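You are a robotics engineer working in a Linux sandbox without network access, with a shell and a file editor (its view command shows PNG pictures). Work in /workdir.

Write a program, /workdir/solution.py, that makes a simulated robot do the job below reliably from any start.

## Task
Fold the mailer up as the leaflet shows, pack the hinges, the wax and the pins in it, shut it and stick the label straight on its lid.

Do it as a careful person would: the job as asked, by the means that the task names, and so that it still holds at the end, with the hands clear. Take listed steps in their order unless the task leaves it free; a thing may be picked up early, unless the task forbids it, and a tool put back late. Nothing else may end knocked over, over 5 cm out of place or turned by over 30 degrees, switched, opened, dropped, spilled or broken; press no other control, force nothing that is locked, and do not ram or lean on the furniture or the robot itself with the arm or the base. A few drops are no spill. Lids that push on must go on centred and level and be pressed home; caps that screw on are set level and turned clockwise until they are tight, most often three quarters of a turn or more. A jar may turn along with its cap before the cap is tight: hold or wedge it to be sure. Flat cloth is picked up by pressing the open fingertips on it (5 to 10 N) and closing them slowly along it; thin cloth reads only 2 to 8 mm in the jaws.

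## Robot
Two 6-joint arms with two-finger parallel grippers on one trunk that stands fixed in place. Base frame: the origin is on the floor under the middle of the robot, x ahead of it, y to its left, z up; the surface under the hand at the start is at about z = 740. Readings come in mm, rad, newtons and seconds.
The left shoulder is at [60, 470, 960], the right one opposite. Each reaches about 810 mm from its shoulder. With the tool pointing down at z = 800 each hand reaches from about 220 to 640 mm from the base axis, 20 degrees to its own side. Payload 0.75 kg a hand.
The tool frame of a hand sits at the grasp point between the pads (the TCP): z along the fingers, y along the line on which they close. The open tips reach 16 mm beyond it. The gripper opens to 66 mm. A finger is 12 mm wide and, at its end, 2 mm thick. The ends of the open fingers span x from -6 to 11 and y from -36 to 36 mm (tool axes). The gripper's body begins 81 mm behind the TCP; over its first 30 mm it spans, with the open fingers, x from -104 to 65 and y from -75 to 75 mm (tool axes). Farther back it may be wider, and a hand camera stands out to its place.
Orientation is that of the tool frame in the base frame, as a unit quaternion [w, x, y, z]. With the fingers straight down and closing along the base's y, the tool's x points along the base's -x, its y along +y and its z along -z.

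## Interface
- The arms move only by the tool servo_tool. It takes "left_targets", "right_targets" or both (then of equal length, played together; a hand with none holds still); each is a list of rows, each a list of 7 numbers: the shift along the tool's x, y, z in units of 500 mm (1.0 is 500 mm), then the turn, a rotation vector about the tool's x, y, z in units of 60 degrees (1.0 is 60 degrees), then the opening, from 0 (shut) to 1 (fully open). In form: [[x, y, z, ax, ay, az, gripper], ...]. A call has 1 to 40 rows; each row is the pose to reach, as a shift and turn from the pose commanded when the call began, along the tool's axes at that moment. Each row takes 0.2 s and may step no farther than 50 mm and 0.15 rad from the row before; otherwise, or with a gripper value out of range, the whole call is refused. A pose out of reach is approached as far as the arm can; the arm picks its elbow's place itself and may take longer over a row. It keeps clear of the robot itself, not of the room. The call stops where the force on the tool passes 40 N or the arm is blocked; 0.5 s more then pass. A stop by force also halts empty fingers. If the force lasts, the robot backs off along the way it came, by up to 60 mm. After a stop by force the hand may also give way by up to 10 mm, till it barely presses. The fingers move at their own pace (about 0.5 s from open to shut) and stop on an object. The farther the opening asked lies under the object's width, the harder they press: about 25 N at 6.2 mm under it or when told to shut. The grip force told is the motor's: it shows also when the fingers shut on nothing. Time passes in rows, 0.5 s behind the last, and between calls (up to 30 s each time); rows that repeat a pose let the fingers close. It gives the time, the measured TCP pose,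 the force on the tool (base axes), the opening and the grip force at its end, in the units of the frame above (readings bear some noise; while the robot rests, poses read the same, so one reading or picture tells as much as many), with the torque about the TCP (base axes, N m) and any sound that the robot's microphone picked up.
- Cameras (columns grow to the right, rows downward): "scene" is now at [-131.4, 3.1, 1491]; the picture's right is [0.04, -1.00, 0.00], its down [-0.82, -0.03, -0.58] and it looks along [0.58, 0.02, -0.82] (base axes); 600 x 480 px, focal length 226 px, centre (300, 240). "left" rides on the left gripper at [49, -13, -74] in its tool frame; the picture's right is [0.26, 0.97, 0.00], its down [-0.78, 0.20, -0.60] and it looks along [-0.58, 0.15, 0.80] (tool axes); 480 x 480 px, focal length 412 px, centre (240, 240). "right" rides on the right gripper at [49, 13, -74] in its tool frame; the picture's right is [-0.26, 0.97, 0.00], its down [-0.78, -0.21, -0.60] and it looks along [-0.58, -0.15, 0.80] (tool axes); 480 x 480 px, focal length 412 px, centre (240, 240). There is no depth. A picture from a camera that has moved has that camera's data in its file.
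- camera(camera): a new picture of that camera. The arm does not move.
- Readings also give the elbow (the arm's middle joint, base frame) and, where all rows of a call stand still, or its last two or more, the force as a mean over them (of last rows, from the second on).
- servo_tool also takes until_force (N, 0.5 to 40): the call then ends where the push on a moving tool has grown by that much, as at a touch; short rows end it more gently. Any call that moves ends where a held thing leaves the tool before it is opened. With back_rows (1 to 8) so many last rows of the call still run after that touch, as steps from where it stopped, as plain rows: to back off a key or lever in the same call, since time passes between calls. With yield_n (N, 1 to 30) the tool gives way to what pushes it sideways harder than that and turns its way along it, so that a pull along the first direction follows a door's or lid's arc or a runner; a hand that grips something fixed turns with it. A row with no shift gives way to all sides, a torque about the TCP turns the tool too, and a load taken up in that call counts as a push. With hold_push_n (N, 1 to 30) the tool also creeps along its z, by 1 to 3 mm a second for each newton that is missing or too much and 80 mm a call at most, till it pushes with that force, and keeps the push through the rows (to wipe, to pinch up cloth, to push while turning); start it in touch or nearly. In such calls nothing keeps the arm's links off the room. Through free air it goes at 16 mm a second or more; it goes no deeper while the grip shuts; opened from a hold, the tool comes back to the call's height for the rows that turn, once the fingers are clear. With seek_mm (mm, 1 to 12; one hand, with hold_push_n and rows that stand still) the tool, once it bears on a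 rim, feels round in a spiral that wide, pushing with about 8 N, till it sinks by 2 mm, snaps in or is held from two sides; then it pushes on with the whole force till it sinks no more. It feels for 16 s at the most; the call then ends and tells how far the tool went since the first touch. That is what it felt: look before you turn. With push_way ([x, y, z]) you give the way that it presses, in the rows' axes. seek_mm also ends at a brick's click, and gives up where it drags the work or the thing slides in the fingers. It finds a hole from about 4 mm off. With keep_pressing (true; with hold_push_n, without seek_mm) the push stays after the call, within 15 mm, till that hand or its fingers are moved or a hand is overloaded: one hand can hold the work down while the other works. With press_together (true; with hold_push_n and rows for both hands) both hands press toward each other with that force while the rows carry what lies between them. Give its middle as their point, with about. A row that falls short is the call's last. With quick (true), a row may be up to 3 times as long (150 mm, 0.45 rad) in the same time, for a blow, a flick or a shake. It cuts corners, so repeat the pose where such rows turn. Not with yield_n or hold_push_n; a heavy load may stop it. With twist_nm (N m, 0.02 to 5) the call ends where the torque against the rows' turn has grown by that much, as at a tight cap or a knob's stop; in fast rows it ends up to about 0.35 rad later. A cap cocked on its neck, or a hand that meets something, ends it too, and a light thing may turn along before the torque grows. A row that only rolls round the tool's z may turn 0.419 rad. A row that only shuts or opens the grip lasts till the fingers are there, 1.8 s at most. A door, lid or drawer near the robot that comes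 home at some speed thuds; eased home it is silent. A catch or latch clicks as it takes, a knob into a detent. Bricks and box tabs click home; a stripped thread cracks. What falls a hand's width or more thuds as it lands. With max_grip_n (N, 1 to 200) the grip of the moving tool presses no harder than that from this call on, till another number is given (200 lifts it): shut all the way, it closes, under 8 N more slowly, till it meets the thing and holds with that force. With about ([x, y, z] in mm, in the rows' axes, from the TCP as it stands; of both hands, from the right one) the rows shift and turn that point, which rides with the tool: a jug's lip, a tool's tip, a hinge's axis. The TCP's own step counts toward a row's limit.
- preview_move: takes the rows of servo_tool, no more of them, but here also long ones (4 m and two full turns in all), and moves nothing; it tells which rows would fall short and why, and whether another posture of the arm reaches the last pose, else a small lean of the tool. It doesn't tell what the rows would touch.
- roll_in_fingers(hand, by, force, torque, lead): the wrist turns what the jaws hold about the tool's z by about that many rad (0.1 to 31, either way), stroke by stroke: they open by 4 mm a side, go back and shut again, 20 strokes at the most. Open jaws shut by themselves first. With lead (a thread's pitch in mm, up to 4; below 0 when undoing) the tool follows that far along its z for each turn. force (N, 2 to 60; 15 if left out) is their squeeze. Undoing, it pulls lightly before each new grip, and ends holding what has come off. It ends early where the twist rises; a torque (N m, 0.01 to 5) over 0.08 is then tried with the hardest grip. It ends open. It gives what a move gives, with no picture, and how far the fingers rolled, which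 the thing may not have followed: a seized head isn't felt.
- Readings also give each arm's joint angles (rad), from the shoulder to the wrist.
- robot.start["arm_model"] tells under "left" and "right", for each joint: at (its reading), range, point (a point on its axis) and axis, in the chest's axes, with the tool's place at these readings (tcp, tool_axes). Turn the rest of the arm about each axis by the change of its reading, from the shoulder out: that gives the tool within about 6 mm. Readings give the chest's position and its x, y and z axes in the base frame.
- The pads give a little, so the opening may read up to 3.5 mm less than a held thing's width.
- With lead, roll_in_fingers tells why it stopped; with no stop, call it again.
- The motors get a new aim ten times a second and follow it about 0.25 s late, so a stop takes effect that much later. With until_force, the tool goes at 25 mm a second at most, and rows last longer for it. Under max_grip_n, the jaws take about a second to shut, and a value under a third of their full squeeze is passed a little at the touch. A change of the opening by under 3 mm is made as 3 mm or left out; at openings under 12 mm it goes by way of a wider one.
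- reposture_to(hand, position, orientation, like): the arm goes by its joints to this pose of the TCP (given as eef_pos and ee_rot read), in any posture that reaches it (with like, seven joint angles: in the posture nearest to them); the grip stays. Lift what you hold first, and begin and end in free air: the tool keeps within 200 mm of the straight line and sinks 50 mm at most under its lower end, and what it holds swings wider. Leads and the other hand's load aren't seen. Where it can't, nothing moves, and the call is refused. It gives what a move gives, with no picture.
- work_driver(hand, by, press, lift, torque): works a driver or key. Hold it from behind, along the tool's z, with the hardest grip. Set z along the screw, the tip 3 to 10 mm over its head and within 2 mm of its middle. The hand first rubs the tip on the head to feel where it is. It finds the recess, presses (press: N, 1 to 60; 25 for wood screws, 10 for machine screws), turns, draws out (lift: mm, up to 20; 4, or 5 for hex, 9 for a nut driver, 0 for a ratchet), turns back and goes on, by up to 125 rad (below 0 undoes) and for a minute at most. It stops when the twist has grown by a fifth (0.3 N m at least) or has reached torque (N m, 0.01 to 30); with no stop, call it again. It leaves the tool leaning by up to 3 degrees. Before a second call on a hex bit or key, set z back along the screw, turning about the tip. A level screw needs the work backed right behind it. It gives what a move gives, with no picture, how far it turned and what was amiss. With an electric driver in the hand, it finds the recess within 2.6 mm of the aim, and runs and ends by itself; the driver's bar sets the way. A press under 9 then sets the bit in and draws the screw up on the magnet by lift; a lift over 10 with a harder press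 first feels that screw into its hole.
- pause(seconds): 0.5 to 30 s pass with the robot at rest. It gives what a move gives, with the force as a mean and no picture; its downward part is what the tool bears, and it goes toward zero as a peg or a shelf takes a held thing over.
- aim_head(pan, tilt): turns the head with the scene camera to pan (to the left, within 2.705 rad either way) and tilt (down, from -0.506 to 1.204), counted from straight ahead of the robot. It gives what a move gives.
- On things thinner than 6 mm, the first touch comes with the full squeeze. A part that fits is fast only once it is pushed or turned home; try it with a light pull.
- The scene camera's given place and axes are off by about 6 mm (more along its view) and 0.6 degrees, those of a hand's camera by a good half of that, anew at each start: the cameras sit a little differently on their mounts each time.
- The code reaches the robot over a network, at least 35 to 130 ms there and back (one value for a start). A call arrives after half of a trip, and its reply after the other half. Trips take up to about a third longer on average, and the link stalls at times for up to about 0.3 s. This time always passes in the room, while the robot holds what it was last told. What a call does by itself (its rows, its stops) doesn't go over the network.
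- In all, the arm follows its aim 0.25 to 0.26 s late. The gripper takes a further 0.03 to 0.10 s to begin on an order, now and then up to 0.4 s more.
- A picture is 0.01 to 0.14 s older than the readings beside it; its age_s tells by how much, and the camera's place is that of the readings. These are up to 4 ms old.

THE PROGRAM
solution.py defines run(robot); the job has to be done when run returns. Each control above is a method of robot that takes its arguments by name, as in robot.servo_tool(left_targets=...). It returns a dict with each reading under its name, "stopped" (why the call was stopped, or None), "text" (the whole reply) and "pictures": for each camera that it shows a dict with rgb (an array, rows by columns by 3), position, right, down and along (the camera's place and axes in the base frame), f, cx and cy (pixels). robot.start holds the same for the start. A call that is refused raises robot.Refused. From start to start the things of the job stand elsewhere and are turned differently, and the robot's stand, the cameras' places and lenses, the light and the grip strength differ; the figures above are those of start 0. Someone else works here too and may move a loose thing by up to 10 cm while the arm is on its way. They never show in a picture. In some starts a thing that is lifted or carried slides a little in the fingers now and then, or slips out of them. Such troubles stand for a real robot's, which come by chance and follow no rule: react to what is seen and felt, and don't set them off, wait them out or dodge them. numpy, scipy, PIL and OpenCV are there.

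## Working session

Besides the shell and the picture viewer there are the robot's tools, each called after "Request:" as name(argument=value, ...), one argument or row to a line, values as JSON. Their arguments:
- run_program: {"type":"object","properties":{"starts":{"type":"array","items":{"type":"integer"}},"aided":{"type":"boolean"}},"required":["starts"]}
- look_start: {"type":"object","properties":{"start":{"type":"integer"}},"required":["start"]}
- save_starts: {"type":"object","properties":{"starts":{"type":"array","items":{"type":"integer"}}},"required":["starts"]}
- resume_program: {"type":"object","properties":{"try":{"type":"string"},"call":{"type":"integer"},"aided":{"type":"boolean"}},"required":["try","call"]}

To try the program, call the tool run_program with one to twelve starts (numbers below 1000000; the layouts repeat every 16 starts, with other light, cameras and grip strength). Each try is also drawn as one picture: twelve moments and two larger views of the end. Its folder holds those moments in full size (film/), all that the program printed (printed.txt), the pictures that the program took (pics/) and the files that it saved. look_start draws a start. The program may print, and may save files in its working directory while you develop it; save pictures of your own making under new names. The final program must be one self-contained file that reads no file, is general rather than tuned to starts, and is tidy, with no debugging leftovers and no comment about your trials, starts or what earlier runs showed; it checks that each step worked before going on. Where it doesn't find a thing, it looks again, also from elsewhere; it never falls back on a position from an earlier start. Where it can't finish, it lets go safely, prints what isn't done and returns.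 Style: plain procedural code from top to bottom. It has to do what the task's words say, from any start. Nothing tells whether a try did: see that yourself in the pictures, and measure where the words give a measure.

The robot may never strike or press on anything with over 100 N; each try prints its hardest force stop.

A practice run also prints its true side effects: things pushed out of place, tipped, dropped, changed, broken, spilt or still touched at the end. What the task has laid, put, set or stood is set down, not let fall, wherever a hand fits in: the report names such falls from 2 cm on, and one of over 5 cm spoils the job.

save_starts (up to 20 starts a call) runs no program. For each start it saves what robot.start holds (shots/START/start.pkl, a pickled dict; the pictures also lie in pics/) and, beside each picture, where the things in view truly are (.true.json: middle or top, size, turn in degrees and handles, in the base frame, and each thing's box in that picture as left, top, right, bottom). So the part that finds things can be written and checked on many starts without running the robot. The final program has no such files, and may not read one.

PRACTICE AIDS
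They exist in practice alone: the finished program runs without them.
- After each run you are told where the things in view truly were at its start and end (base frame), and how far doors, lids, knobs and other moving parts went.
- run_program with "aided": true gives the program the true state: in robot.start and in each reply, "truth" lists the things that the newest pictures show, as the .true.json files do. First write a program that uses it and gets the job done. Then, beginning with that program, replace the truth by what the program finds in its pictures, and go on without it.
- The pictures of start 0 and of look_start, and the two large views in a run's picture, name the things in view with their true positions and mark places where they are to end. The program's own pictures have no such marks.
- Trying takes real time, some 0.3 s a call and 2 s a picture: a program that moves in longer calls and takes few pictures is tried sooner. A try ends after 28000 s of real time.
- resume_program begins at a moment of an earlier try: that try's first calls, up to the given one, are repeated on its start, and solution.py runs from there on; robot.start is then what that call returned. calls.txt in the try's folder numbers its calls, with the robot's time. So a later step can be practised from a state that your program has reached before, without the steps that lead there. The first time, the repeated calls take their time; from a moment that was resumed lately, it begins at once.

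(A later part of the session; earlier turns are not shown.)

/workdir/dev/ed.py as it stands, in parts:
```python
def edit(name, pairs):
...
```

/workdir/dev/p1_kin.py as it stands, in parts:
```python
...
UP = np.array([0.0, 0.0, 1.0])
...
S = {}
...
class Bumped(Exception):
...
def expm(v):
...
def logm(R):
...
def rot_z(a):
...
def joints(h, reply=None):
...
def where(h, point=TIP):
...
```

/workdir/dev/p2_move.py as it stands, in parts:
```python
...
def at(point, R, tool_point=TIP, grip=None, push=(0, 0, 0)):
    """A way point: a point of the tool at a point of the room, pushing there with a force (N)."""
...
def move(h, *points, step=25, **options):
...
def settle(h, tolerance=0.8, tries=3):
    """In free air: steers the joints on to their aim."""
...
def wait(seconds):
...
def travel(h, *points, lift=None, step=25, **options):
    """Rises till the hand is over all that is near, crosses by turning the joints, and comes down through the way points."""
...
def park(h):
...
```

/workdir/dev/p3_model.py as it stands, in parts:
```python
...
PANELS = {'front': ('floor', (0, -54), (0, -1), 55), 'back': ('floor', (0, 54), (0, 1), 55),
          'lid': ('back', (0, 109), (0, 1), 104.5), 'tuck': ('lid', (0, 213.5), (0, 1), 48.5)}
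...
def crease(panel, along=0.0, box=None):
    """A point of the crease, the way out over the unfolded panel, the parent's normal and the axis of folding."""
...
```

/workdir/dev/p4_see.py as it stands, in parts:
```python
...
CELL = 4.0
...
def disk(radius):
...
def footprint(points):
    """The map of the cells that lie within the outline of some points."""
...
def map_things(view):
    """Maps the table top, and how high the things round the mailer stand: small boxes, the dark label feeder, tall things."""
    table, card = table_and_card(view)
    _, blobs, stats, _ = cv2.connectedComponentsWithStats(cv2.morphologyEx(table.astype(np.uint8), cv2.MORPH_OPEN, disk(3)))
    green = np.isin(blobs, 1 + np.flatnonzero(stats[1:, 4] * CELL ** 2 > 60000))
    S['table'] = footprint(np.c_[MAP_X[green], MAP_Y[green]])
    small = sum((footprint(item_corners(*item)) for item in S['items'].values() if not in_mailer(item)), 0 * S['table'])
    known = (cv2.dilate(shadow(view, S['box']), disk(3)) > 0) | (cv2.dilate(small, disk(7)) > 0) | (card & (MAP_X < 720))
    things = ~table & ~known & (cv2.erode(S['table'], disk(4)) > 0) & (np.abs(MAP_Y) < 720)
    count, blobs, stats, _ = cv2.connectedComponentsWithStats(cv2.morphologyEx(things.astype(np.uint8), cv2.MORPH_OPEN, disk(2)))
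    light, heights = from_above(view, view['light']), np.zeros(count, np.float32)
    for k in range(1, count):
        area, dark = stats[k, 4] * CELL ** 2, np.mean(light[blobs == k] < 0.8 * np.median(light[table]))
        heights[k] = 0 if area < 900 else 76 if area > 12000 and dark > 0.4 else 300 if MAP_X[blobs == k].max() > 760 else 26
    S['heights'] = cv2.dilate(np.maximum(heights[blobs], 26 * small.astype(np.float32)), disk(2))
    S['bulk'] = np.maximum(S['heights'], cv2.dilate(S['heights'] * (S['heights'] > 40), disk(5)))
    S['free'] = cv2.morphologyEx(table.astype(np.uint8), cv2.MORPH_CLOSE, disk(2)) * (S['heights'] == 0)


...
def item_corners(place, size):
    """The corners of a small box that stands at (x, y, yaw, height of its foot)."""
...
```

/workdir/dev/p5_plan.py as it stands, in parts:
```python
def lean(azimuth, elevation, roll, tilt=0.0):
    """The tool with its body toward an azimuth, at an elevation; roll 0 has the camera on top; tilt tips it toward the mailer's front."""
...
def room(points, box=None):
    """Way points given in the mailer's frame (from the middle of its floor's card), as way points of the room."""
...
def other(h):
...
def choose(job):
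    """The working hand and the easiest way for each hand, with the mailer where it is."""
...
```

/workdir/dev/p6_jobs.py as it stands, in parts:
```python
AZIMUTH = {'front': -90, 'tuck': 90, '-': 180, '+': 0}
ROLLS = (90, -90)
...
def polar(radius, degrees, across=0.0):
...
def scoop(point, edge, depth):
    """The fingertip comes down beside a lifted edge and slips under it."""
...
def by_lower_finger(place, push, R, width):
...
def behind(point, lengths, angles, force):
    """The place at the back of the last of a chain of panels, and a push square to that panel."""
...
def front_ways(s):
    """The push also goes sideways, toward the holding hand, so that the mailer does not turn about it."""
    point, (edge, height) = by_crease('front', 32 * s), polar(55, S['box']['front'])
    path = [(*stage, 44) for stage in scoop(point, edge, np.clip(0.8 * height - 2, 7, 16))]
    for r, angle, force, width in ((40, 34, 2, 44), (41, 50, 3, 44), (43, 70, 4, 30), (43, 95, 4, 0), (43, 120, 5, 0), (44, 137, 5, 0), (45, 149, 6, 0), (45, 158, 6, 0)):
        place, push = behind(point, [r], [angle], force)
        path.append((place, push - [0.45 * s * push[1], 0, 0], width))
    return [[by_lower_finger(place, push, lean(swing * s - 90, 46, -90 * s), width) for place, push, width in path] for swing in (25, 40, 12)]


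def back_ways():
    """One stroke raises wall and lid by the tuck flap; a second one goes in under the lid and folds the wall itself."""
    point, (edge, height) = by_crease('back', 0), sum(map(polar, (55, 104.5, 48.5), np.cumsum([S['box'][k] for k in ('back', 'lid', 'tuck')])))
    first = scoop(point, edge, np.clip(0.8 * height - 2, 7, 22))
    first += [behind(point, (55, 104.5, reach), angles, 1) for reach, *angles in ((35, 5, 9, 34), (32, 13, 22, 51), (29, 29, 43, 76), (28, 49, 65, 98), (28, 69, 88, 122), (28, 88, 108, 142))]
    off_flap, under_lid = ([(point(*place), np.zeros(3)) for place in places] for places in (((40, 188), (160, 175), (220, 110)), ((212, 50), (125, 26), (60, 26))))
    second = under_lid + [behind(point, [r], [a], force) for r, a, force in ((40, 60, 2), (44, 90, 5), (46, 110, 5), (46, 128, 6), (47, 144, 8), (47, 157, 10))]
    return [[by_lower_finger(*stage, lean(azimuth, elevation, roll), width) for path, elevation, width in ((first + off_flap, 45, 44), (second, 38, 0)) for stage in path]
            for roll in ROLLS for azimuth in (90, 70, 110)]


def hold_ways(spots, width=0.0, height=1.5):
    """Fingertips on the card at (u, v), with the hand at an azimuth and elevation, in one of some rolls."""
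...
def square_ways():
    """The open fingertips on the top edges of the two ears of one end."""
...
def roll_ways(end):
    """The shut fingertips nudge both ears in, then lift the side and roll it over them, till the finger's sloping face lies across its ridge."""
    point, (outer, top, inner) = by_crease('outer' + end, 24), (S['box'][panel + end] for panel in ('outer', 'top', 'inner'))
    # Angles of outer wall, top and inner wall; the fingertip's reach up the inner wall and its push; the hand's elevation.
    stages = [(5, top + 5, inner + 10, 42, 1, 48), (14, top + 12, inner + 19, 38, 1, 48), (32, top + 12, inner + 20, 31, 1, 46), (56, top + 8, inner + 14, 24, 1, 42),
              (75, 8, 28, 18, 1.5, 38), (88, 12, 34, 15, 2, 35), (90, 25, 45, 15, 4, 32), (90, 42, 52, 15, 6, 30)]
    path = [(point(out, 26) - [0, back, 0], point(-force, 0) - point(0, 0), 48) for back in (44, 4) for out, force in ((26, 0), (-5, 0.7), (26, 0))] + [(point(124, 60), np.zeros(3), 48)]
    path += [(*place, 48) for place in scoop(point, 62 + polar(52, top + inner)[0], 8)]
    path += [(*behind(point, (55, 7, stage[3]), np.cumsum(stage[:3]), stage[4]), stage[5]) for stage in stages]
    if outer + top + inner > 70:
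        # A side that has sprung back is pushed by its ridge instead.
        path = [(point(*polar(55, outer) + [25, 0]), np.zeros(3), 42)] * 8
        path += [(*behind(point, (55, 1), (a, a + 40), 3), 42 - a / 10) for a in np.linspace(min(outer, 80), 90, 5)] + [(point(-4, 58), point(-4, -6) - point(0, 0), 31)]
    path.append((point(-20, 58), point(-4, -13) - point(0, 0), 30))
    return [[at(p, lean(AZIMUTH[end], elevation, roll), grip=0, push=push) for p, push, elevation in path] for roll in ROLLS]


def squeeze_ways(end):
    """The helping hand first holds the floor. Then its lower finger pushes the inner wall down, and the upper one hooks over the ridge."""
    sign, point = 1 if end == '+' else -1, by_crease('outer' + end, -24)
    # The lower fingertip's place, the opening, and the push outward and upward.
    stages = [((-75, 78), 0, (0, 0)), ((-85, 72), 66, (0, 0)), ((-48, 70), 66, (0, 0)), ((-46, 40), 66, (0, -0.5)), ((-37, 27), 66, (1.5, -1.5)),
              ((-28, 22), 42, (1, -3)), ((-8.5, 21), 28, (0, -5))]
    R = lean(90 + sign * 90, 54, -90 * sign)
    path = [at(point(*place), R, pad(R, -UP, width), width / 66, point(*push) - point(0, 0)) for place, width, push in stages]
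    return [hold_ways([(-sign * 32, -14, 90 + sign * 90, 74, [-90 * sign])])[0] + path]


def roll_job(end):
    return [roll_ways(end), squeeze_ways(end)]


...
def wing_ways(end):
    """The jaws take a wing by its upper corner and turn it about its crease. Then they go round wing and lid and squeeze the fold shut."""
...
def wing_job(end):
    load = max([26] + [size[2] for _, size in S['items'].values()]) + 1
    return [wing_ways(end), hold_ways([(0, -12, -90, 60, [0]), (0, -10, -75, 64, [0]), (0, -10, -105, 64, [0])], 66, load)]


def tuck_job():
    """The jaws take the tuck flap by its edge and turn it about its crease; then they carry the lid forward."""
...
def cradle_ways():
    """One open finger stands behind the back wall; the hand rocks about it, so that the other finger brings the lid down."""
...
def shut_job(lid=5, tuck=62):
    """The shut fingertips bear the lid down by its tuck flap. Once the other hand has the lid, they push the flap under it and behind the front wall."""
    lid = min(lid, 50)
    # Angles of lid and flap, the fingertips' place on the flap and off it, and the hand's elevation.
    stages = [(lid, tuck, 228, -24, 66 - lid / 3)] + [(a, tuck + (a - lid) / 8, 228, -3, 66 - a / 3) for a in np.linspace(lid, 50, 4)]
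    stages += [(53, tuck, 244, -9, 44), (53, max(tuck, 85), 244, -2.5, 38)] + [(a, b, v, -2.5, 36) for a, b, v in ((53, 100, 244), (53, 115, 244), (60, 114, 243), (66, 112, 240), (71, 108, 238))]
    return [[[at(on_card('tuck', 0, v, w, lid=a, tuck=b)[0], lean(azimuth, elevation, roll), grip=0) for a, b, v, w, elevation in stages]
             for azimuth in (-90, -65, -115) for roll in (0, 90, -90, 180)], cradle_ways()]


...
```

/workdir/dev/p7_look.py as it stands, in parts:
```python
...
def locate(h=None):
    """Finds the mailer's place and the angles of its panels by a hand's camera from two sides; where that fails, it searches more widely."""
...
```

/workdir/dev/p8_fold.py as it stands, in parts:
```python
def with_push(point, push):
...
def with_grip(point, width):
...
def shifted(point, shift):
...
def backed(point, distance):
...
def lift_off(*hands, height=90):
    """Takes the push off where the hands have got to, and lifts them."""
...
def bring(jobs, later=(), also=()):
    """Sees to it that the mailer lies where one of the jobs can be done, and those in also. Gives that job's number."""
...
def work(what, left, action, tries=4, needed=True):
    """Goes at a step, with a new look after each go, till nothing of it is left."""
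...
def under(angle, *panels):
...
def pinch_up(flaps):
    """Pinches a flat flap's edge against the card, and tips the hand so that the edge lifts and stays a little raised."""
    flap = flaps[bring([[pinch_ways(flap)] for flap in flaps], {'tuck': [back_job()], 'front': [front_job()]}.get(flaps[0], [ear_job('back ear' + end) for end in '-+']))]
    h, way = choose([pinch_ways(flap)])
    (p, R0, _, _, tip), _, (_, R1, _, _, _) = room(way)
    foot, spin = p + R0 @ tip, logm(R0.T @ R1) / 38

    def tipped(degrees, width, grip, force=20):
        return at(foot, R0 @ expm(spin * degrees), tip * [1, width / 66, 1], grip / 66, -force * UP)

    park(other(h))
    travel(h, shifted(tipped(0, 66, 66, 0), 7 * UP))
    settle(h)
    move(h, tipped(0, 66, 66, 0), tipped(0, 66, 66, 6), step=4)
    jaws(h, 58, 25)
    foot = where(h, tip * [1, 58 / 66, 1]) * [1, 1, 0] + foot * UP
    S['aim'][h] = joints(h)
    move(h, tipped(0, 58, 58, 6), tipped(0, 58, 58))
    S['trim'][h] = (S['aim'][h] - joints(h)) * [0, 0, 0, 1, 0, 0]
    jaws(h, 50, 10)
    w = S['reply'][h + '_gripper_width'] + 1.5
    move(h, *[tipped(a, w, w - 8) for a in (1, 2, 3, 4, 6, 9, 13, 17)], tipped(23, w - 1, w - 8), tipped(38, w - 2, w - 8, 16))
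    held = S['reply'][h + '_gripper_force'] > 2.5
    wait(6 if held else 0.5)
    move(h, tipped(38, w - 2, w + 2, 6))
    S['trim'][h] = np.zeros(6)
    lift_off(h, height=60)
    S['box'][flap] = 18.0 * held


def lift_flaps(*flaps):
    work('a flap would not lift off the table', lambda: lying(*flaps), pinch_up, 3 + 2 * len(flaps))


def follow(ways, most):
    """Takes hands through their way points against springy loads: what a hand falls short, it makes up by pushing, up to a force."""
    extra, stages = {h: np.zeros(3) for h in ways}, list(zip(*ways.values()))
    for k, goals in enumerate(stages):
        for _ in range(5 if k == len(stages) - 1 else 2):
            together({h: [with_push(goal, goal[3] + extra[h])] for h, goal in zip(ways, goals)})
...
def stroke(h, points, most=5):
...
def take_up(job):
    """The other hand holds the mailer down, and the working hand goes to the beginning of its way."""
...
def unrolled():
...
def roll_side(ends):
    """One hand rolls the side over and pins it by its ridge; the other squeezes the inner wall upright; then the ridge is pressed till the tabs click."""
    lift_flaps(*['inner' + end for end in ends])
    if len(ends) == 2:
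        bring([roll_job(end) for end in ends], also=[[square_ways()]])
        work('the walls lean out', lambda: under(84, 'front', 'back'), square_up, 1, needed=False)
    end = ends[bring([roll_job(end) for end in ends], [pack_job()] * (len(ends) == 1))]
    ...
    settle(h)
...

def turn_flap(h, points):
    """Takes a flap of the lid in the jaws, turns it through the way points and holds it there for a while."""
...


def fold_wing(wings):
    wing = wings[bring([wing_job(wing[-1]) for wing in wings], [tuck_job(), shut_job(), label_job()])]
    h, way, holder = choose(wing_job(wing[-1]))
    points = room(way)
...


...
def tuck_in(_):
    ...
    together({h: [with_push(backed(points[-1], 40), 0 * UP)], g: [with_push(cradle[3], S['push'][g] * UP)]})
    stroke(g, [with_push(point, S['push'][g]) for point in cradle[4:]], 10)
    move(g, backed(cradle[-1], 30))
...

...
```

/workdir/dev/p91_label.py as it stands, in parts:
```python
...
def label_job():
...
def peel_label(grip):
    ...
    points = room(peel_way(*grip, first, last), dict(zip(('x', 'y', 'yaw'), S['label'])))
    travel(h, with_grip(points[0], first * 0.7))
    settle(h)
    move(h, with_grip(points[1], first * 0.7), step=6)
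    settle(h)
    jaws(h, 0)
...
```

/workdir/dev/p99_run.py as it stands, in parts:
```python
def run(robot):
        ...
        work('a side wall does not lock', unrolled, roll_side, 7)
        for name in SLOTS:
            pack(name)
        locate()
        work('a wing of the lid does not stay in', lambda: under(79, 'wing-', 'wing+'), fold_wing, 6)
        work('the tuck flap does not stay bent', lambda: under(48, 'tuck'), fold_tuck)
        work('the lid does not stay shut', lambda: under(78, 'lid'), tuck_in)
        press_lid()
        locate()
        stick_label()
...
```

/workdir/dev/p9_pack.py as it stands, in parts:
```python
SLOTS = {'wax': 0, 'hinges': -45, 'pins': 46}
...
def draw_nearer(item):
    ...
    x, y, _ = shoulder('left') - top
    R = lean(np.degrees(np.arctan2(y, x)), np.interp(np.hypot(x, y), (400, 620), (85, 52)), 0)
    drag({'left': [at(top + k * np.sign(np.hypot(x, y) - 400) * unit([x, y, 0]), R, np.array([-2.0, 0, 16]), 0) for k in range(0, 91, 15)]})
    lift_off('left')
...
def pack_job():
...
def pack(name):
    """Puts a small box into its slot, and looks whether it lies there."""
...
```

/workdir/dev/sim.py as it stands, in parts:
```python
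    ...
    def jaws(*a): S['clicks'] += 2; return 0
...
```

```bash
cd /workdir; cat dev/dbg.py dev/sim.py
```

```text
import pickle, time, traceback
np.set_printoptions(precision=1, suppress=True, linewidth=250)
NAMES = {'front wall': 'front', 'back wall': 'back', 'lid': 'lid', 'tuck flap': 'tuck'}
for a_, b_ in (('left ', '-'), ('right ', '+')):
    NAMES.update({a_ + k: v + b_ for k, v in {'front ear': 'front ear', 'back ear': 'back ear', 'outer wall': 'outer', 'wall top': 'top', 'inner wall': 'inner', 'lid wing': 'wing'}.items()})
D = dict(depth=0, t0=time.time(), peek=True, sync=True, nv=0)
def log(*a):
    with open('log.txt', 'a') as f: print('%4d' % getattr(S.get('robot'), 'n', 0), ' ' * D['depth'], *a, file=f)
def note(reply):
    S.setdefault('T', {}).update({t['name']: t for t in reply.get('truth', [])})
    if reply.get('truth'):
        S['fresh'] = {t['name'] for t in reply['truth']}; S.setdefault('age', {}).update({t['name']: getattr(S.get('robot'), 'n', 0) for t in reply['truth']})
def true_box():
    T = S.get('T', {}); box = dict(S['box'], **{k: T['mailer ' + n]['now'] for n, k in NAMES.items() if 'mailer ' + n in T})
    m, age = T.get('mailer'), S.get('age', {})
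    if m and min(age.get('mailer %s wall top' % k, 0) for k in ('left', 'right')) > age.get('mailer', 0) and box['outer-'] > 80 and box['outer+'] > 80:
        a, b = (np.array(T['mailer %s wall top' % k]['centre'][:2]) for k in ('left', 'right'))
        m = dict(centre=(a + b) / 2, yaw=np.degrees(np.arctan2(*(b - a)[::-1])), tilt=0)
    if m: box.update(x=m['centre'][0], y=m['centre'][1], yaw=np.radians(m['yaw']), tilt=m['tilt'])
    return box
def fresh(k, within=6):
    return any(v == k and S['robot'].n - S.get('age', {}).get('mailer ' + n, -99) <= within for n, v in NAMES.items())
def sync():
    if D['sync']: S['box'].update({k: v for k, v in true_box().items() if k in PANELS and fresh(k)})
def truth(cam='scene'):
    S['robot'].camera(camera=cam)
SHORT = lambda k: k.replace('front ', 'f').replace('back ', 'b').replace('outer', 'o').replace('inner', 'i').replace('top', 't').replace('wing', 'w').replace('ear', 'e')
def state(b=None):
    t = b is None; b = b or true_box()
    return '(%.0f %.0f %.0f%s) ' % (b['x'], b['y'], np.degrees(wrap(b['yaw'])), ' t%d' % b['tilt'] if b.get('tilt') else '') + ' '.join('%s%s%.0f' % (SHORT(k), ':' if not t or fresh(k) else '?', b[k]) for k in PANELS if abs(b[k]) > 3.5 and not (k[-1] in '+-' and k[:4] != 'wing' and b['outer' + k[-1]] > 85 and b['inner' + k[-1]] > 84 and k[:5] != 'inner'))
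def brief(h, tag='', pt=TIP):
    p, R = aimed(h); M = rot_z(S['box']['yaw'])
    log(tag, h[0], 'e', np.round(M.T @ (where(h, pt) - p - R @ pt)).astype(int), 'F', np.round(M.T @ np.array(S['reply'][h + '_force'])).astype(int), 'g', round(S['reply'][h + '_gripper_width']), round(S['reply'][h + '_gripper_force']), state())
class Counted:
    def __init__(self, robot, n): self.robot, self.n, self.start, self.Refused = robot, n, robot.start, robot.Refused
    def __getattr__(self, name):
        def call(**k):
            try: r = getattr(self.robot, name)(**k)
            except self.Refused as e: log('REFUSED', e); raise
            self.n += 1
            note(r)
            if name == 'camera': D['raw'] = r['pictures'][k['camera']]['rgb']
            snd = [x for x in r['text'].split('\n') if 'sound' in x or 'click' in x or 'heard' in x or 'short by' in x]
            if snd or r.get('stopped'): log('!', r.get('stopped'), str(snd)[:160])
            return r
        return call
def mark(name):
    pickle.dump((S['robot'].n, {k: v for k, v in S.items() if k not in ('robot', 'reply', 'heights', 'bulk', 'table', 'free')}, {k: S[k].astype(np.int16) for k in ('heights', 'bulk', 'table', 'free') if k in S}), __import__('gzip').open('mark_%d.pkl' % S['robot'].n, 'wb'))
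def restore(robot, run, n):
    import glob, gzip
    folder = glob.glob('/workdir/runs/%s*' % run)[0]
    k = max(k for k in (int(f.split('_')[-1][:-4]) for f in glob.glob(folder + '/mark_*.pkl')) if k <= n)
    _, s, m = pickle.load(gzip.open(folder + '/mark_%d.pkl' % k, 'rb'))
    S.update(s, robot=Counted(robot, n), reply=getattr(robot, 'start', None)); S.update({k: v.astype(np.float32 if k in ('heights', 'bulk') else np.uint8) for k, v in m.items()})
    S.setdefault('bent', {h: np.zeros(6) for h in HANDS})
    if k < n:
        S['box'].update(pickle.load(open(folder + '/views_%04d.pkl' % n, 'rb'))['got'])
        for h in HANDS if S['reply'] else (): take_stock(h)
def shot(h, name, box=None):
    v = look(h); im = np.ascontiguousarray(np.asarray(v['raw'], np.uint8)[..., ::-1])
    for k, sh in SHAPES.items():
        R, p = placed(k, box); P = np.c_[sh, np.zeros(len(sh))] @ R.T + p
        for a, b in zip(P, np.roll(P, -1, 0)):
            L = np.linspace(a, b, 12); L = L[(L - v['eye']) @ v['axes'][:, 2] > 15]
            if len(L) > 1: cv2.polylines(im, [np.round(project(v, L).clip(-3000, 3000) * 16).astype(np.int32)], False, (0, 0, 255), 1, cv2.LINE_AA, 4)
    for g in HANDS:
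        for s in (-1, 1): cv2.circle(im, tuple(np.round(project(v, where(g, TIP + [0, s * S['reply'][g + '_gripper_width'] / 2, 0])).clip(-3000, 3000)).astype(int).tolist()), 3, (255, 255, 0), 1)
    cv2.putText(im, name, (5, 20), 0, 0.6, (255, 0, 0), 2); cv2.imwrite('shot_%04d.png' % S['robot'].n, im)
    return v
def lab():
    L = S['T'].get('label'); b = true_box()
    return L and ('label' + '?' * ('label' not in S['fresh']), rot_z(-b['yaw']) @ (np.array(L['centre']) - [b['x'], b['y'], TABLE]), round(wrap(L['yaw'] - np.degrees(b['yaw']), 360)), L['tilt'])
def hook(name, before=None, after=None, nest=True):
    f = globals()[name]
    def g(*a, **k):
        if before: before(*a, **k)
        D['depth'] += nest
        try: r = f(*a, **k)
        except (Failed, Bumped) as e: log('X', name, e); raise
        finally: D['depth'] -= nest
        if after: after(r, *a, **k)
        return r
    globals()[name] = g
def _step(name):
    def before(*a, **k): mark(name); log(name.upper(), *[x for x in a if isinstance(x, (str, list))], 't=%d' % (time.time() - D['t0']))
    hook(name, before)
for n_ in 'calibrate clear_table pinch_up fold_back fold_front fold_ear square_up roll_side pack fold_wing fold_tuck tuck_in press_lid stick_label press_label back_out'.split(): _step(n_)
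def _look(view, name): view['raw'] = D.get('raw')
hook('look', after=_look)
def _premeasure(views): D['prior'] = dict(S['box'])
def _measured(ok, views):
    b, box = true_box(), S['box']; D['nv'] += 1
    keep = [dict({k: v[k] for k in ('name', 'f', 'centre', 'given', 'joints', 'eye', 'axes')}, jpg=cv2.imencode('.jpg', np.asarray(v['raw'], np.uint8), [cv2.IMWRITE_JPEG_QUALITY, 95])[1]) for v in views]
    pickle.dump(dict(views=keep, prior=D['prior'], true=b, fresh=[k for k in PANELS if fresh(k)], cal=S['cal'], mount=S['mount'], items=S['items'], got=dict(box)), open('views_%04d.pkl' % S['robot'].n, 'wb'))
    off = ' '.join('%s%+.0f' % (SHORT(k), box[k] - b[k]) for k in PANELS if fresh(k) and abs(box[k] - b[k]) > 5)
    log('seen' if ok else 'UNSEEN', views[0]['name'][0], np.array([box['x'] - b['x'], box['y'] - b['y'], np.degrees(wrap(box['yaw'] - b['yaw']))]), [round(float(f['share']), 1) for f in S['places'][-1]['fits']], state() if S.get('T') else state(box), off and '| ' + off)
hook('measure', _premeasure, _measured)
hook('route', after=lambda r, *a: log('route', len(r), r[-1] * [1, 1, 57.3]))
def _plan(r, path, f):
    n = len(next(iter(r[2].values()))); log('slide', r[1], r[0], *[h[0] for h in r[2]], '%d/%d' % (n, len(path)), path[n - 1] * [1, 1, 57.3])
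hook('plan_slide', after=_plan)
hook('drag', after=lambda r, ways: log('  end', *[x for h in ways for x in (np.round(where(h, ways[h][0][4]) - aimed(h)[0] - aimed(h)[1] @ ways[h][0][4]), np.round(S['push'][h]), np.round(S['reply'][h + '_force']))]))
hook('choose', after=lambda r, job: log('by', r[0], '%.2f' % job_strain(job, here())[0]))
hook('adjust', after=lambda r, learn: D.update(misfit=r) if learn else None)
hook('calibrate', after=lambda r, h: log('cal %.2f' % D['misfit'], [sum(f['name'] == h for f in p['fits']) for p in S['places']], np.degrees(S['cal'][h][:6]), S['cal'][h][6:9], S['cal'][h][12:15]), nest=False)
def _item(r, name):
    t = S['T'].get(name); log('item', name, r[0][:2], r[1][2], t and (r[0][:2] - t['centre'][:2], round(wrap(np.degrees(r[0][2]) - t['yaw'], 180)), t['foot_top_z'], t['tilt']), in_box_frame(item_corners(*r)).mean(0)[:2] if in_mailer(r) else '')
hook('find_item', after=_item)
hook('item_in', after=lambda r, view, name: r[1] > 2.5 and log('item?', name, round(r[1], 1)))
hook('shift_item', lambda name, item, grasp, target: log('shift', name, '%.2f %.2f' % (ease(grasp), ease(target)), target[0]))
hook('jaws', after=lambda r, h, w, *a: w == 0 and log('grip', h[0], r, S['reply'][h + '_gripper_force']))
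def _stroke(r, h, points, *a):
    if D['peek'] and S.get('T'): truth()
    brief(h, 'stroke %.0fN' % np.linalg.norm(S['push'][h]), points[-1][4])
hook('stroke', after=_stroke)
def _label(r):
    L = S['T'].get('label'); log('label', S['label'] * [1, 1, 57.3], L and (S['label'][:2] - L['centre'][:2], round(wrap(np.degrees(S['label'][2]) - L['yaw'], 360), 1)), len(S['label_grips']))
hook('find_label', after=_label)
hook('peel_label', lambda grip: log('peel', grip, S['label_grips'][grip]))
hook('label_error', after=lambda r, c: log('label off', rot_z(-S['box']['yaw']) @ r[0], round(r[1], 1), lab()))
hook('snap', after=lambda r, *a: r[1] < 0.6 and log('snap share', r[1]))
_run, _begin = run, begin
def begin(robot):
    _begin(robot); note(robot.start)
def run(robot):
    try: _run(Counted(robot, 0))
    except Exception: log(traceback.format_exc()); raise
    log('END t=%d' % (time.time() - D['t0']), state() if S.get('T') else '', lab() if S.get('T') else '')
def go_on(robot, options):
    """options: (try, call, keyword of the line of run to begin with)"""
    import glob
    for name, n, word in options:
        line = open(glob.glob('/workdir/runs/%s*' % name)[0] + '/calls.txt').read().split('\n')[n - 1].split()
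        if abs(float(line[1]) - robot.start['t']) < 0.3: break
    else: raise Exception('no such moment %s' % robot.start['t'])
    restore(robot, name, n); note(robot.start); log('RESUME', name, n)
    src = open('/workdir/dev/p99_run.py').read(); body = src[src.index('    try:'):].split('\n')
    k = next(i for i, l in enumerate(body) if word in l)
    try: exec('if 1:\n' + '\n'.join(body[:1] + body[k:]), dict(globals(), robot=robot))
    except Exception: log(traceback.format_exc()); raise
    log('END t=%d' % (time.time() - D['t0']), state() if S.get('T') else '', lab() if S.get('T') else '')
_work = work
def work(what, left, action, tries=4, needed=True):
    return _work(what, left, action, min(tries, len(left()) + D.get('spare', 9)), needed)
WATCH = {'roll_side': 'helper', 'fold_wing': 'scene', 'fold_tuck': 'scene', 'tuck_in': 'scene', 'press_lid': 'scene'}
def _watching(name):
    f = globals()[name]
    def g(*a):
        D['watch'] = name; D['hand'] = None
        try: return f(*a)
        finally: D['watch'] = None
    globals()[name] = g
for n_ in WATCH: _watching(n_)
def _quiet(name):
    f = globals()[name]
    def g(*a, **k):
        w, D['watch'] = D.get('watch'), None
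        try: return f(*a, **k)
        finally: D['watch'] = w
    globals()[name] = g
for n_ in 'bring locate lift_flaps take_up lift_off travel press_on draw_back back_out settle'.split(): _quiet(n_)
hook('choose', after=lambda r, job: D.update(hand=r[0]), nest=False)
def _watch(tag):
    if not (D.get('watch') and D.get('hand') and S.get('T')): return
    h = D['hand']; before = true_box()
    truth(other(h) if WATCH[D['watch']] == 'helper' else 'scene')
    b = true_box(); M, o = placed('floor'); out = []
    for g in (h, other(h)):
        if where(g)[2] < TABLE + 260: out += [g[0], np.round(M.T @ (where(g) - o)).astype(int), np.round(M.T @ (where(g) - aimed(g)[0] - aimed(g)[1] @ TIP)).astype(int), 'F', np.round(M.T @ np.array(S['reply'][g + '_force'])).astype(int), 'g%.0f/%.0f' % (S['reply'][g + '_gripper_width'], S['reply'][g + '_gripper_force'])]
    keys = [k for k in PANELS if (k[:3] in ('out', 'top', 'inn') and 3 < b['outer' + k[-1]]) == (D['watch'] == 'roll_side') and (k[:3] in ('out', 'top', 'inn')) == (D['watch'] == 'roll_side') and 'ear' not in k and k not in ('front', 'back') and fresh(k, 0)]
    log('w', tag, *out, '|', np.round(M.T @ [b['x'] - S['box']['x'], b['y'] - S['box']['y'], 0])[:2].astype(int), round(np.degrees(wrap(b['yaw'] - S['box']['yaw']))), *['%s%.0f' % (SHORT(k), b[k]) for k in keys])
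hook('together', after=lambda r, *a: D.get('watch') != 'roll_side' and _watch('t'), nest=False)
hook('move', after=lambda r, *a, **k: _watch('m'), nest=False)
hook('jaws', after=lambda r, *a: _watch('j'), nest=False)
import sys, time, pickle, json, glob
src = ''.join(open(f).read() for f in sorted(glob.glob('/workdir/dev/p[0-9]*_*.py'), key=lambda f: f.split('/')[-1].replace('_', '0 ') ))
off = open('/workdir/dev/off.py').read().replace("exec(open('/workdir/solution.py').read())", '')
exec(src); exec(off)
np.set_printoptions(precision=0, suppress=True)
real_map, real_look = map_things, look
for n in map(int, sys.argv[1:] or range(16)):
    t0 = time.time(); map_things, look = real_map, real_look
    fake_heights(n); T = S['T']; H = S['heights']
    S['heights'] = H * ((H > 40) | (MAP_Y > 470)); S['bulk'] = np.maximum(S['heights'], cv2.dilate(S['heights'] * (S['heights'] > 40), disk(5)))
    out = []; S['trained'] = ['left']
    def nop(*a, **k): return True
    for f in 'park look map_things locate move travel settle wait press_on lift_off stroke follow together find_item peel_label lay_label back_out'.split(): globals()[f] = nop
    S['reply'] = dict(S['reply'], left_gripper_force=9, right_gripper_force=9)
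    def jaws(*a): S['clicks'] += 2; return 0
    if 'rc' not in globals(): rc, rp = choose, plan_slide
    def choose(job):
        r = rc(job); out.append('%s%s%.0f' % (sys._getframe(1 + (sys._getframe(1).f_code.co_name == 'take_up')).f_code.co_name.replace('fold_', '')[:3], r[0][0].upper(), 10 * job_strain(job, here())[0])); return r
    def plan_slide(path, f):
        r = rp(path, f); n = len(next(iter(r[2].values()))); out.append('%s%s(%.0f,%.0f,%.0f)' % (r[1][0], '>' if n == len(path) else '~', *(path[n - 1] * [1, 1, 57.3]))); return r
    try:
        nv = len(blank_views('right')[0]); out.append('v%d/%d' % (len(blank_views('left')[0]), nv))
        if nv < 100: bring([middle_job()], [[pinch_ways('tuck')], back_job()]); out.append('v%d' % len(blank_views('right')[0]))
        S['trained'].append('right'); S['label'] = np.r_[T['label']['centre'][:2], np.radians(T['label']['yaw'])]; S['label_grips'] = label_grips()
        fold_back(0); S['box'].update({'tuck': 20., 'back ear-': -18., 'back ear+': -18.}); fold_front(0); lift_flaps('inner-', 'inner+')
        work('ear', lambda: under(65, 'back ear-', 'front ear-', 'back ear+', 'front ear+'), fold_ear, 10)
        work('roll', unrolled, roll_side, 7)
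        bring([pack_job()], [wing_job('-'), wing_job('+'), tuck_job(), shut_job(), label_job()]); out.append('pack')
        work('wing', lambda: under(79, 'wing-', 'wing+'), fold_wing, 6)
        fold_tuck(0); tuck_in(0); press_lid(); out.append('lab%.0f' % (10 * job_strain(label_job(), here())[0])); choose([rub_ways(), lid_holds()])
    except Failed as e: out.append('FAILED %s' % e)
    print(n, '%.0fs' % (time.time() - t0), sum('(' in o for o in out), ' '.join(out), flush=True)
```

```bash
cd /workdir; cat dev/rl.py | head -30; python dev/rl.py '114_*' | cut -c1-330 | head -24
```

```text
import sys, re, glob
for f in sorted(glob.glob('/workdir/runs/%s/log.txt' % sys.argv[1])):
    L = open(f).read().split('\n'); idx = [i for i, l in enumerate(L) if 'ROLL_SIDE' in l] + [len(L)]
    for a, b in zip(idx, idx[1:]):
        seg = L[a:b]
        k = next((i for i, l in enumerate(seg) if re.match(r' *\d+ +stroke', l)), None)
        if k is None: continue
        W = [re.sub(' +', ' ', l).replace('[ ', '[') for l in seg[k:] if re.match(r' *\d+ +w ', l)]
        if not W: continue
        end = '+' if int(re.search(r'\[(-?\d+)', W[0])[1]) > 0 else '-'
        def ang(l): return '/'.join((re.search(r' %s\%s:?(-?\d+)' % (c, end), l) or [0, '?'])[1] for c in 'oti')
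        def zs(l): return re.findall(r'[lr] \[-?\d+ -?\d+ (-?\d+)\]', l)
        click = next((i for i, l in enumerate([l for l in seg[k:] if re.match(r' *\d+ +(w |!)', l)]) if 'click' in l), None)
        print(f.split('/')[-2][4:], end, W[0].split()[3], ang(seg[k]), '| pin z', zs(W[0])[0], 'Fz', re.search(r'F \[\S+ \S+ (-?\d+)', W[0])[1], ang(W[0]), '|', *[ang(l) for l in W[3:8]], '| z', zs(W[min(7, len(W) - 1)])[-1], re.findall(r'g\d+/\d+', W[min(7, len(W) - 1)])[-1], 'CLICK %d' % click if click else 'no')
start32 - l 86/48/55 | pin z 55 Fz 19 85/88/24 | 88/91/43 89/97/54 89/97/56 90/74/106 90/71/109 | z 37 g19/28 CLICK 9
start32 + r 84/58/34 | pin z 54 Fz 17 82/90/20 | 86/77/58 89/98/49 89/98/48 90/99/60 89/98/61 | z 46 g17/29 no
start32 + r 62/?/39 | pin z 55 Fz 20 66/?/53 | 68/62/55 68/65/52 45/?/39 50/83/35 51/81/35 | z 43 g2/29 no
start33 - l 87/60/34 | pin z 54 Fz 19 88/95/20 | 88/97/35 89/98/49 89/98/52 89/98/63 89/96/64 | z 46 g18/33 no
start33 - l 91/60/36 | pin z 55 Fz 28 93/66/35 | 91/76/70 90/82/83 90/82/83 90/68/112 90/65/114 | z 39 g19/31 no
start33 - l 91/55/62 | pin z 30 Fz 1 92/54/62 | 58/28/89 58/24/94 59/16/102 59/13/105 58/14/104 | z 54 g0/25 no
start34 + l 85/59/35 | pin z 56 Fz 18 86/80/26 | 88/92/40 88/93/56 89/93/57 90/72/108 90/72/109 | z 40 g18/31 CLICK 11
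start34 - r 86/62/34 | pin z 55 Fz 17 85/93/19 | 88/98/39 89/98/51 89/98/54 90/81/100 90/81/100 | z 37 g19/32 CLICK 6
start36 - l 85/13/92 | pin z 61 Fz 23 90/12/88 | 85/59/79 88/78/75 88/72/81 90/70/110 90/68/112 | z 36 g19/28 CLICK 11
start36 + l 85/60/33 | pin z 54 Fz 20 84/93/16 | 88/91/45 89/98/49 89/98/50 89/71/103 90/72/108 | z 40 g17/28 CLICK 10
start42 - l 87/58/32 | pin z 55 Fz 21 88/87/21 | 89/92/41 90/93/55 90/94/56 90/70/108 90/65/114 | z 38 g18/30 CLICK 10
start42 + l 85/60/34 | pin z 54 Fz 22 83/90/20 | 87/88/47 89/98/50 89/98/50 89/97/64 89/95/65 | z 49 g16/32 no
start42 + l 86/87/35 | pin z 55 Fz 24 91/98/35 | 91/98/39 91/98/52 90/98/55 90/74/106 90/74/106 | z 35 g20/30 CLICK 9
start44 + l 84/62/31 | pin z 55 Fz 19 86/78/27 | 88/88/45 88/90/58 88/90/58 90/69/109 90/67/112 | z 38 g18/33 CLICK 11
start44 - r 86/61/30 | pin z 55 Fz 17 83/90/19 | 88/98/40 89/98/55 89/98/54 90/78/102 90/77/104 | z 36 g20/31 CLICK 8
```

```bash
cd /workdir/dev; cat > e1.py <<'EOF'
from ed import edit
edit('p6_jobs.py', [
("""    path = [(*stage, 44) for stage in scoop(point, edge, np.clip(0.8 * height - 2, 7, 16))]
    for r, angle, force, width in ((40, 34, 2, 44), (41, 50, 3, 44), (43, 70, 4, 30), (43, 95, 4, 0), (43, 120, 5, 0), (44, 137, 5, 0), (45, 149, 6, 0), (45, 158, 6, 0)):
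        place, push = behind(point, [r], [angle], force)
        path.append((place, push - [0.45 * s * push[1], 0, 0], width))
    return [[by_lower_finger(place, push, lean(swing * s - 90, 46, -90 * s), width) for place, push, width in path] for swing in (25, 40, 12)]
""", """    path = scoop(point, edge, np.clip(0.8 * height - 2, 7, 14))
    for r, angle, force in ((43, 32, 2), (43, 50, 3), (43, 70, 4), (43, 95, 4), (43, 120, 5), (44, 135, 5), (45, 146, 6), (45, 153, 6)):
        place, push = behind(point, [r], [angle], force)
        path.append((place, push - [0.45 * s * push[1], 0, 0]))
    return [[by_lower_finger(place, push, lean(swing * s - 90, 47, -90 * s), 0) for place, push in path] for swing in (25, 40, 12)]
"""),
("(47, 144, 8), (47, 157, 10))", "(47, 143, 8), (47, 153, 10))"),
(("    path = [(point(out, 26) - [0, back, 0]", "def squeeze_ways"),
'''    ahead = [(point(out, 26) - [0, back, 0], point(-force, 0) - point(0, 0), 48, 0) for back in (44, 4) for out, force in ((26, 0), (-5, 0.7), (26, 0))]
    ahead += [(*place, 48, 0) for place in [(point(124, 60), np.zeros(3))] + scoop(point, 62 + polar(52, top + inner)[0], 8)]
    ridge = (point(-20, 58), point(-4, -13) - point(0, 0), 30, 0)
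    path = [(*behind(point, (55, 7, stage[3]), np.cumsum(stage[:3]), stage[4]), stage[5], 0) for stage in stages if stage[0] > min(outer - 10, 70)] + [ridge]
    if outer > 25 and top + inner > 60:
        # A side that has sprung back is set upright by the lower finger, till the upper one can take the ridge.
        path = [(*behind(point, [40], [angle], 3), 32, 42) for angle in np.linspace(min(outer, 80), 90, 5)]
        path += [(point(3, 26), point(-4, -1) - point(0, 0), 30, 42), (point(2, 15), ridge[1], 30, 42)]
    if outer > 15:
        ahead = [(path[0][0] + point(45, 0) - point(0, 0), np.zeros(3), *path[0][2:])] * 8
    return [[by_lower_finger(place, push, lean(AZIMUTH[end], elevation, roll), width) for place, push, elevation, width in ahead + path + [ridge]] for roll in ROLLS]


'''),
(("    # The lower fingertip's place, the opening, and the push outward", "def roll_job"),
'''    # The lower fingertip's place, the opening, the push outward and upward, and the hand's elevation.
    stages = [((-75, 78), 0, (0, 0), 54), ((-85, 72), 66, (0, 0), 54), ((-48, 70), 66, (0, 0), 54), ((-46, 40), 66, (0, -0.5), 54), ((-37, 27), 66, (1.5, -1.5), 54),
              ((-28, 22), 42, (1, -3), 54), ((-26, 21), 37, (1, -3), 76), ((-8.5, 19), 18, (0, -5), 76), ((-8.5, 21), 24, (0, -4), 54)]
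    path = [by_lower_finger(point(*place), point(*push) - point(0, 0), lean(90 + sign * 90, elevation, -90 * sign), width) for place, width, push, elevation in stages]
    return [hold_ways([(-sign * 32, -14, 90 + sign * 90, 74, [-90 * sign])])[0] + path]


'''),
("""    load = max([26] + [size[2] for _, size in S['items'].values()]) + 1
    return [wing_ways(end), hold_ways([(0, -12, -90, 60, [0]), (0, -10, -75, 64, [0]), (0, -10, -105, 64, [0])], 66, load)]
""", """    return [wing_ways(end), hold_ways([(0, 10, -90, 60, [0]), (0, 8, -75, 64, [0]), (0, 8, -105, 64, [0])], 66)]
"""),
("((53, 100, 244), (53, 115, 244), (60, 114, 243), (66, 112, 240), (71, 108, 238))", "((53, 106, 244), (53, 128, 244), (60, 124, 243), (66, 118, 240), (70, 112, 238))"),
("for azimuth in (-90, -65, -115) for roll in (0, 90, -90, 180)], cradle_ways()]", "for azimuth in (-90, -65, -115, -45, -135) for roll in (0, 90, -90, 180)], cradle_ways()]"),
])
edit('p8_fold.py', [
(("    (p, R0, _, _, tip), _, (_, R1, _, _, _) = room(way)", "def lift_flaps"),
'''    (p, R0, _, _, tip), _, (_, R1, _, _, _) = room(way)
    out, spin, span = crease(flap)[1], logm(R0.T @ R1) / 38, PANELS[flap][3] + 10
    edge = p + R0 @ tip + 61.5 * out

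    def tipped(point, degrees, width, grip, force):
        """The inner fingertip at a point; with a negative width, the outer one."""
        return at(point, R0 @ expm(spin * degrees), tip * [1, width / 66, 1], grip / 66, -force * UP)

    def feel(point, degrees, width):
        move(h, tipped(point + 4 * UP, degrees, width, span, 0), tipped(point, degrees, width, span, 0), tipped(point, degrees, width, span, 7), step=6)
        return where(h, tip * [1, width / 66, 1])

    park(other(h))
    travel(h, tipped(edge - (span - 10) * out + 7 * UP, 8, span, span, 0))
    settle(h)
    card, table = feel(edge - (span - 10) * out, 8, span)[2], feel(edge + 10 * out - 3 * UP, -7, -span)[2]
    level = np.clip(3 - np.degrees((card - table) / span), -4, 4)
    stroke(h, [tipped(np.r_[(edge - 4 * out)[:2], table], -7, -span, span, 3)], 4)
    foot = np.r_[(where(h, tip * [1, -span / 66, 1]) - span * out)[:2], card]
    move(h, tipped(foot, level, span, span, 6), step=4)
    jaws(h, span - 4, 25)
    foot[:2], S['aim'][h] = where(h, tip * [1, (span - 4) / 66, 1])[:2], joints(h)
    move(h, *[tipped(foot, level, span - 4, span - 4, force) for force in (6, 20)])
    S['trim'][h] = (S['aim'][h] - joints(h)) * [0, 0, 0, 1, 0, 0]
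    w = jaws(h, span - 12, 10) + 1.5
    move(h, *[tipped(foot, level + a, w, w - 8, 20) for a in (1, 2, 3, 4, 6, 9, 13, 17)], tipped(foot, 23, w - 1, w - 8, 20), tipped(foot, 38, w - 2, w - 8, 16))
    held = S['reply'][h + '_gripper_force'] > 2.5
    wait(6 if held else 0.5)
    move(h, tipped(foot, 24, w - 1, w - 8, 14), *[tipped(foot, 24, min(w + 7, 66), min(w + 7, 66), force) for force in (12, 6)])
    S['trim'][h] = np.zeros(6)
    lift_off(h, height=60)
    S['box'][flap] = 18.0 * held


'''),
(("    if len(ends) == 2:\n        bring([roll_job", "def turn_flap"),
'''    if len(under(15, 'outer-', 'outer+')) == 2:
        bring([roll_job(end) for end in ends], also=[[square_ways()]])
        work('the walls lean out', lambda: under(84, 'front', 'back'), square_up, 1, needed=False)
    ends = [end for end in ends if S['box']['outer' + end] > 15] or ends
    end = ends[bring([roll_job(end) for end in ends], [wing_job('-'), wing_job('+')] * (len(unrolled()) == 1))]
    h, points, helper = take_up(roll_job(end))
    g, (pin, ridge), clicks = other(h), points[-2:], S['clicks']
    move(h, *points[1:8], step=12)
    settle(h)
    S['box'].update({'outer' + end: 50.0, 'top' + end: 58.0, 'inner' + end: 35.0})
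    stroke(h, points[8:-2])
    move(h, pin, step=9)
    if np.linalg.norm((where(h, pin[4]) - pin[0] - pin[1] @ pin[4]) / [18, 18, 10]) > 1:
        raise Bumped('the finger is not on the ridge')
    lift_off(g, height=15)
    move(g, *helper[1:4], max_grip_n=15)
    settle(g)
    move(g, *helper[4:6], step=9)
    for pin in (pin, ridge, ridge):
        lock_side(h, pin, ridge, helper)
        if S['clicks'] > clicks:
            S['box'].update({panel + end: 89.0 for panel in ('outer', 'top', 'inner', 'front ear', 'back ear')}, front=88.0, back=88.0)
            break
    jaws(g, 50)
    lift_off(g, height=60)
    lift_off(h, height=40)
    park(g)


def lock_side(h, pin, ridge, helper):
    """The helping hand takes the side over from the pinning one and squeezes it; the pinning one comes back to press."""
    g, clicks, over = other(h), S['clicks'], with_push(shifted(ridge, 14 * UP), 0 * UP)
    move(h, pin, step=9)
    move(g, helper[6], step=9, max_grip_n=15)
    move(h, *[with_push(backed(shifted(pin, 14 * UP), distance), 0 * UP) for distance in (0, 60)], step=12)
    move(g, helper[7], step=9)
    move(g, with_grip(helper[8], 12), step=5, max_grip_n=30)
    move(g, with_grip(helper[9], max(jaws(g, 0, 30) - 2, 6)), step=9, max_grip_n=6)
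    move(h, backed(over, 60), over, step=15)
    settle(h)
    move(h, with_push(ridge, 0 * UP), step=3)
    for force in range(8, 27, 2):
        move(h, with_push(ridge, ridge[3] * [0.25, 0.25, 0] - force * UP), step=5)
        if S['clicks'] >= clicks + 2 or S['reply'][h + '_force'][2] > 31:
            break


'''),
("[tuck_job(), shut_job(), label_job()])]\n    h, way, holder = choose(wing_job", "[pack_job(), tuck_job(), shut_job(), label_job()])]\n    h, way, holder = choose(wing_job"),
("    stroke(g, [with_push(point, S['push'][g]) for point in cradle[4:]], 10)", "    stroke(g, [with_push(point, S['push'][g] * 10 / max(np.linalg.norm(S['push'][g]), 10)) for point in cradle[4:]], 8)"),
])
edit('p9_pack.py', [
("bring([pack_job()], [wing_job('-'), wing_job('+'), tuck_job(), shut_job(), label_job()])", "bring([pack_job()], [tuck_job(), shut_job(), label_job()])"),
("(85, 52)), 0)\n", "(85, 52)), 180)\n"),
("np.array([-2.0, 0, 16]), 0)", "np.array([6.0, 0, 16]), 0)"),
])
edit('p99_run.py', [
("""        for name in SLOTS:
            pack(name)
        locate()
        work('a wing of the lid does not stay in', lambda: under(79, 'wing-', 'wing+'), fold_wing, 6)
""", """        work('a wing of the lid does not stay in', lambda: under(79, 'wing-', 'wing+'), fold_wing, 6)
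        for name in SLOTS:
            pack(name)
        locate()
""")])
edit('p4_see.py', [
("""    S['heights'] = cv2.dilate(np.maximum(heights[blobs], 26 * small.astype(np.float32)), disk(2))
    S['bulk'] = np.maximum(S['heights'], cv2.dilate(S['heights'] * (S['heights'] > 40), disk(5)))
""", """    heights = np.maximum(heights[blobs], np.float32(26) * (small > 0))
    if 'label' in S:
        heights[footprint(item_corners((*S['label'][:2] + 36 * rot_z(S['label'][2])[:2, 1], S['label'][2], 0), (120, 142, 75))) > 0] = 76
    S['heights'] = cv2.dilate(heights, disk(2))
    # The leaflet leans back, so a hand may come nearer to it than to its foot.
    wide = cv2.dilate(S['heights'] * (S['heights'] > 40), disk(5))
    S['bulk'] = np.where(wide > 100, np.clip(1.5 * CELL * np.cumsum(wide > 100, 0), 45, 300), np.maximum(wide, S['heights'])).astype(np.float32)
""")])
edit('p91_label.py', [
("""    travel(h, with_grip(points[0], first * 0.7))
    settle(h)
    move(h, with_grip(points[1], first * 0.7), step=6)
""", """    travel(h, with_grip(points[0], 40))
    settle(h)
    move(h, with_grip(points[1], 40), step=6)
""")])
EOF
python e1.py; cat j4.py | head -40; python -c "
exec(open('/workdir/dev/p1_kin.py').read()); exec(open('/workdir/dev/p5_plan.py').read().split('def room')[0])
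print(lean(0,60,180)[:,0], lean(0,60,0)[:,0])"; ls ../runs/114_start44/pics | tail -60 | tr '\n' ' '; grep -n "item" ../runs/114_start44/log.txt | sed -n 14,50p | cut -c1-120
```

```text
exec(open('/workdir/dev/j2.py').read().split("for job in")[0])
S['box'].update(front=20., back=78., lid=-30., tuck=20.)
S['heights'] *= 0; S['bulk'] *= 0
def fw(u, roll, az, el=46):
    point, (edge, height) = by_crease('front', u), polar(55, 20)
    path = [(*s, 44) for s in scoop(point, edge, 11)]
    path += [(*behind(point, [r], [a], 4), w) for r, a, w in ((40, 34, 44), (41, 50, 44), (43, 70, 30), (43, 95, 0), (43, 120, 0), (44, 137, 0), (45, 150, 0), (45, 162, 0))]
    return [by_lower_finger(p, f, lean(az, el, roll), w) for p, f, w in path]

def card(pt, states):
    out = {}
    for st in states:
        b = dict(at_origin(S['box']), **st)
        for k in ('front', 'back', 'lid', 'front ear-', 'back ear-', 'wing-', 'tuck'):
            R, p = placed(k, b); P = np.c_[SHAPES[k], np.zeros(len(SHAPES[k]))] @ R.T + p - UP * (TABLE + 1.5)
            out[k] = min([out.get(k, 99)] + [dist(A, P) for A in parts(pt)])
    return {k: round(v) for k, v in out.items() if v < 10}

places = GRID[::2, ::2, ::2].reshape(-1, 3)
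print('old', (job_strain(front_job()[0], places) < 0.75).sum(), (job_strain(front_job()[0], places) < 0.9).sum())
for uh, vh, az, el, hr in ((-25, 22, 180, 65, -90), (-25, 22, 180, 72, -90), (-25, 22, 170, 68, -90), (-25, 22, 187, 68, -90)):
    hold = hold_ways([(uh, vh, az, el, [hr])])[0]
    row = []
    for up in (uh + 50, uh + 62):
        for azp in (-80, -65, -50):
            way = fw(up, -90, azp)
            st = job_strain([[way], [hold]], places)
            row.append('/'.join('%d' % apart(way[k], hold[0]) for k in (7, 8, 10)) + '(%d,%d)' % ((st < 0.75).sum(), (st < 0.9).sum()))
        row.append('|')
    print(uh, vh, az, el, hr, card(hold[0], [dict(front=a) for a in (90, 120, 140, 162)]), *row)
[ 8.66025404e-01  1.22464680e-16 -5.00000000e-01] [-0.8660254  0.         0.5      ]
940_left.json 940_left.png 942_left.json 942_left.png 944_left.json 944_left.png 946_left.json 946_left.png 948_left.json 948_left.png 950_left.json 950_left.png 951_left.json 951_left.png 952_left.json 952_left.png 954_left.json 954_left.png 956_left.json 956_left.png 958_left.json 958_left.png 960_left.json 960_left.png 962_left.json 962_left.png 964_left.json 964_left.png 966_left.json 966_left.png 968_left.json 968_left.png 970_left.json 970_left.png 972_left.json 972_left.png 974_left.json 974_left.png 976_left.json 976_left.png 979_left.json 979_left.png 982_left.json 982_left.png 984_left.json 984_left.png 986_left.json 986_left.png 988_left.json 988_left.png 990_left.json 990_left.png 992_left.json 992_left.png 994_left.json 994_left.png 996_left.json 996_left.png 998_left.json 998_left.png 163: 881    item? wax 29.3
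164: 883    item? wax 12.1
165: 885    item? wax 100.1
166: 887    item? wax 88.8
167: 889    item? wax 89.5
168: 891    item? wax 39.8
169: 893    item? wax 28.7
170: 895    item? wax 92.4
171: 897    item? wax inf
172: 899    item? wax 17.6
173: 900    item? wax 18.0
174: 901    item? wax 18.0
175: 903    item? wax inf
176: 905    item? wax inf
177: 907    item? wax 36.7
178: 909    item? wax 24.3
179: 911    item? wax 11.4
180: 913    item? wax 28.8
181: 915    item? wax 94.2
182: 917    item? wax 36.2
183: 919    item? wax 30.7
184: 921    item? wax 97.0
185: 923    item? wax 57.3
186: 925    item? wax 8.7
187: 927    item? wax 25.6
188: 930    item? wax 34.9
189: 932    item? wax 58.7
190: 934    item? wax 83.3
191: 936    item? wax 78.1
192: 938    item? wax 49.8
193: 940    item? wax 91.8
194: 942    item? wax 17.7
195: 944    item? wax 30.3
196: 946    item? wax 36.4
197: 948    item? wax 29.9
198: 948    X find_item the wax cannot be found
201: 950   item hinges [402.2 554.9] 26 (array([-3.8, -1.1]), 0, [740.0, 766.0], 0) 
```

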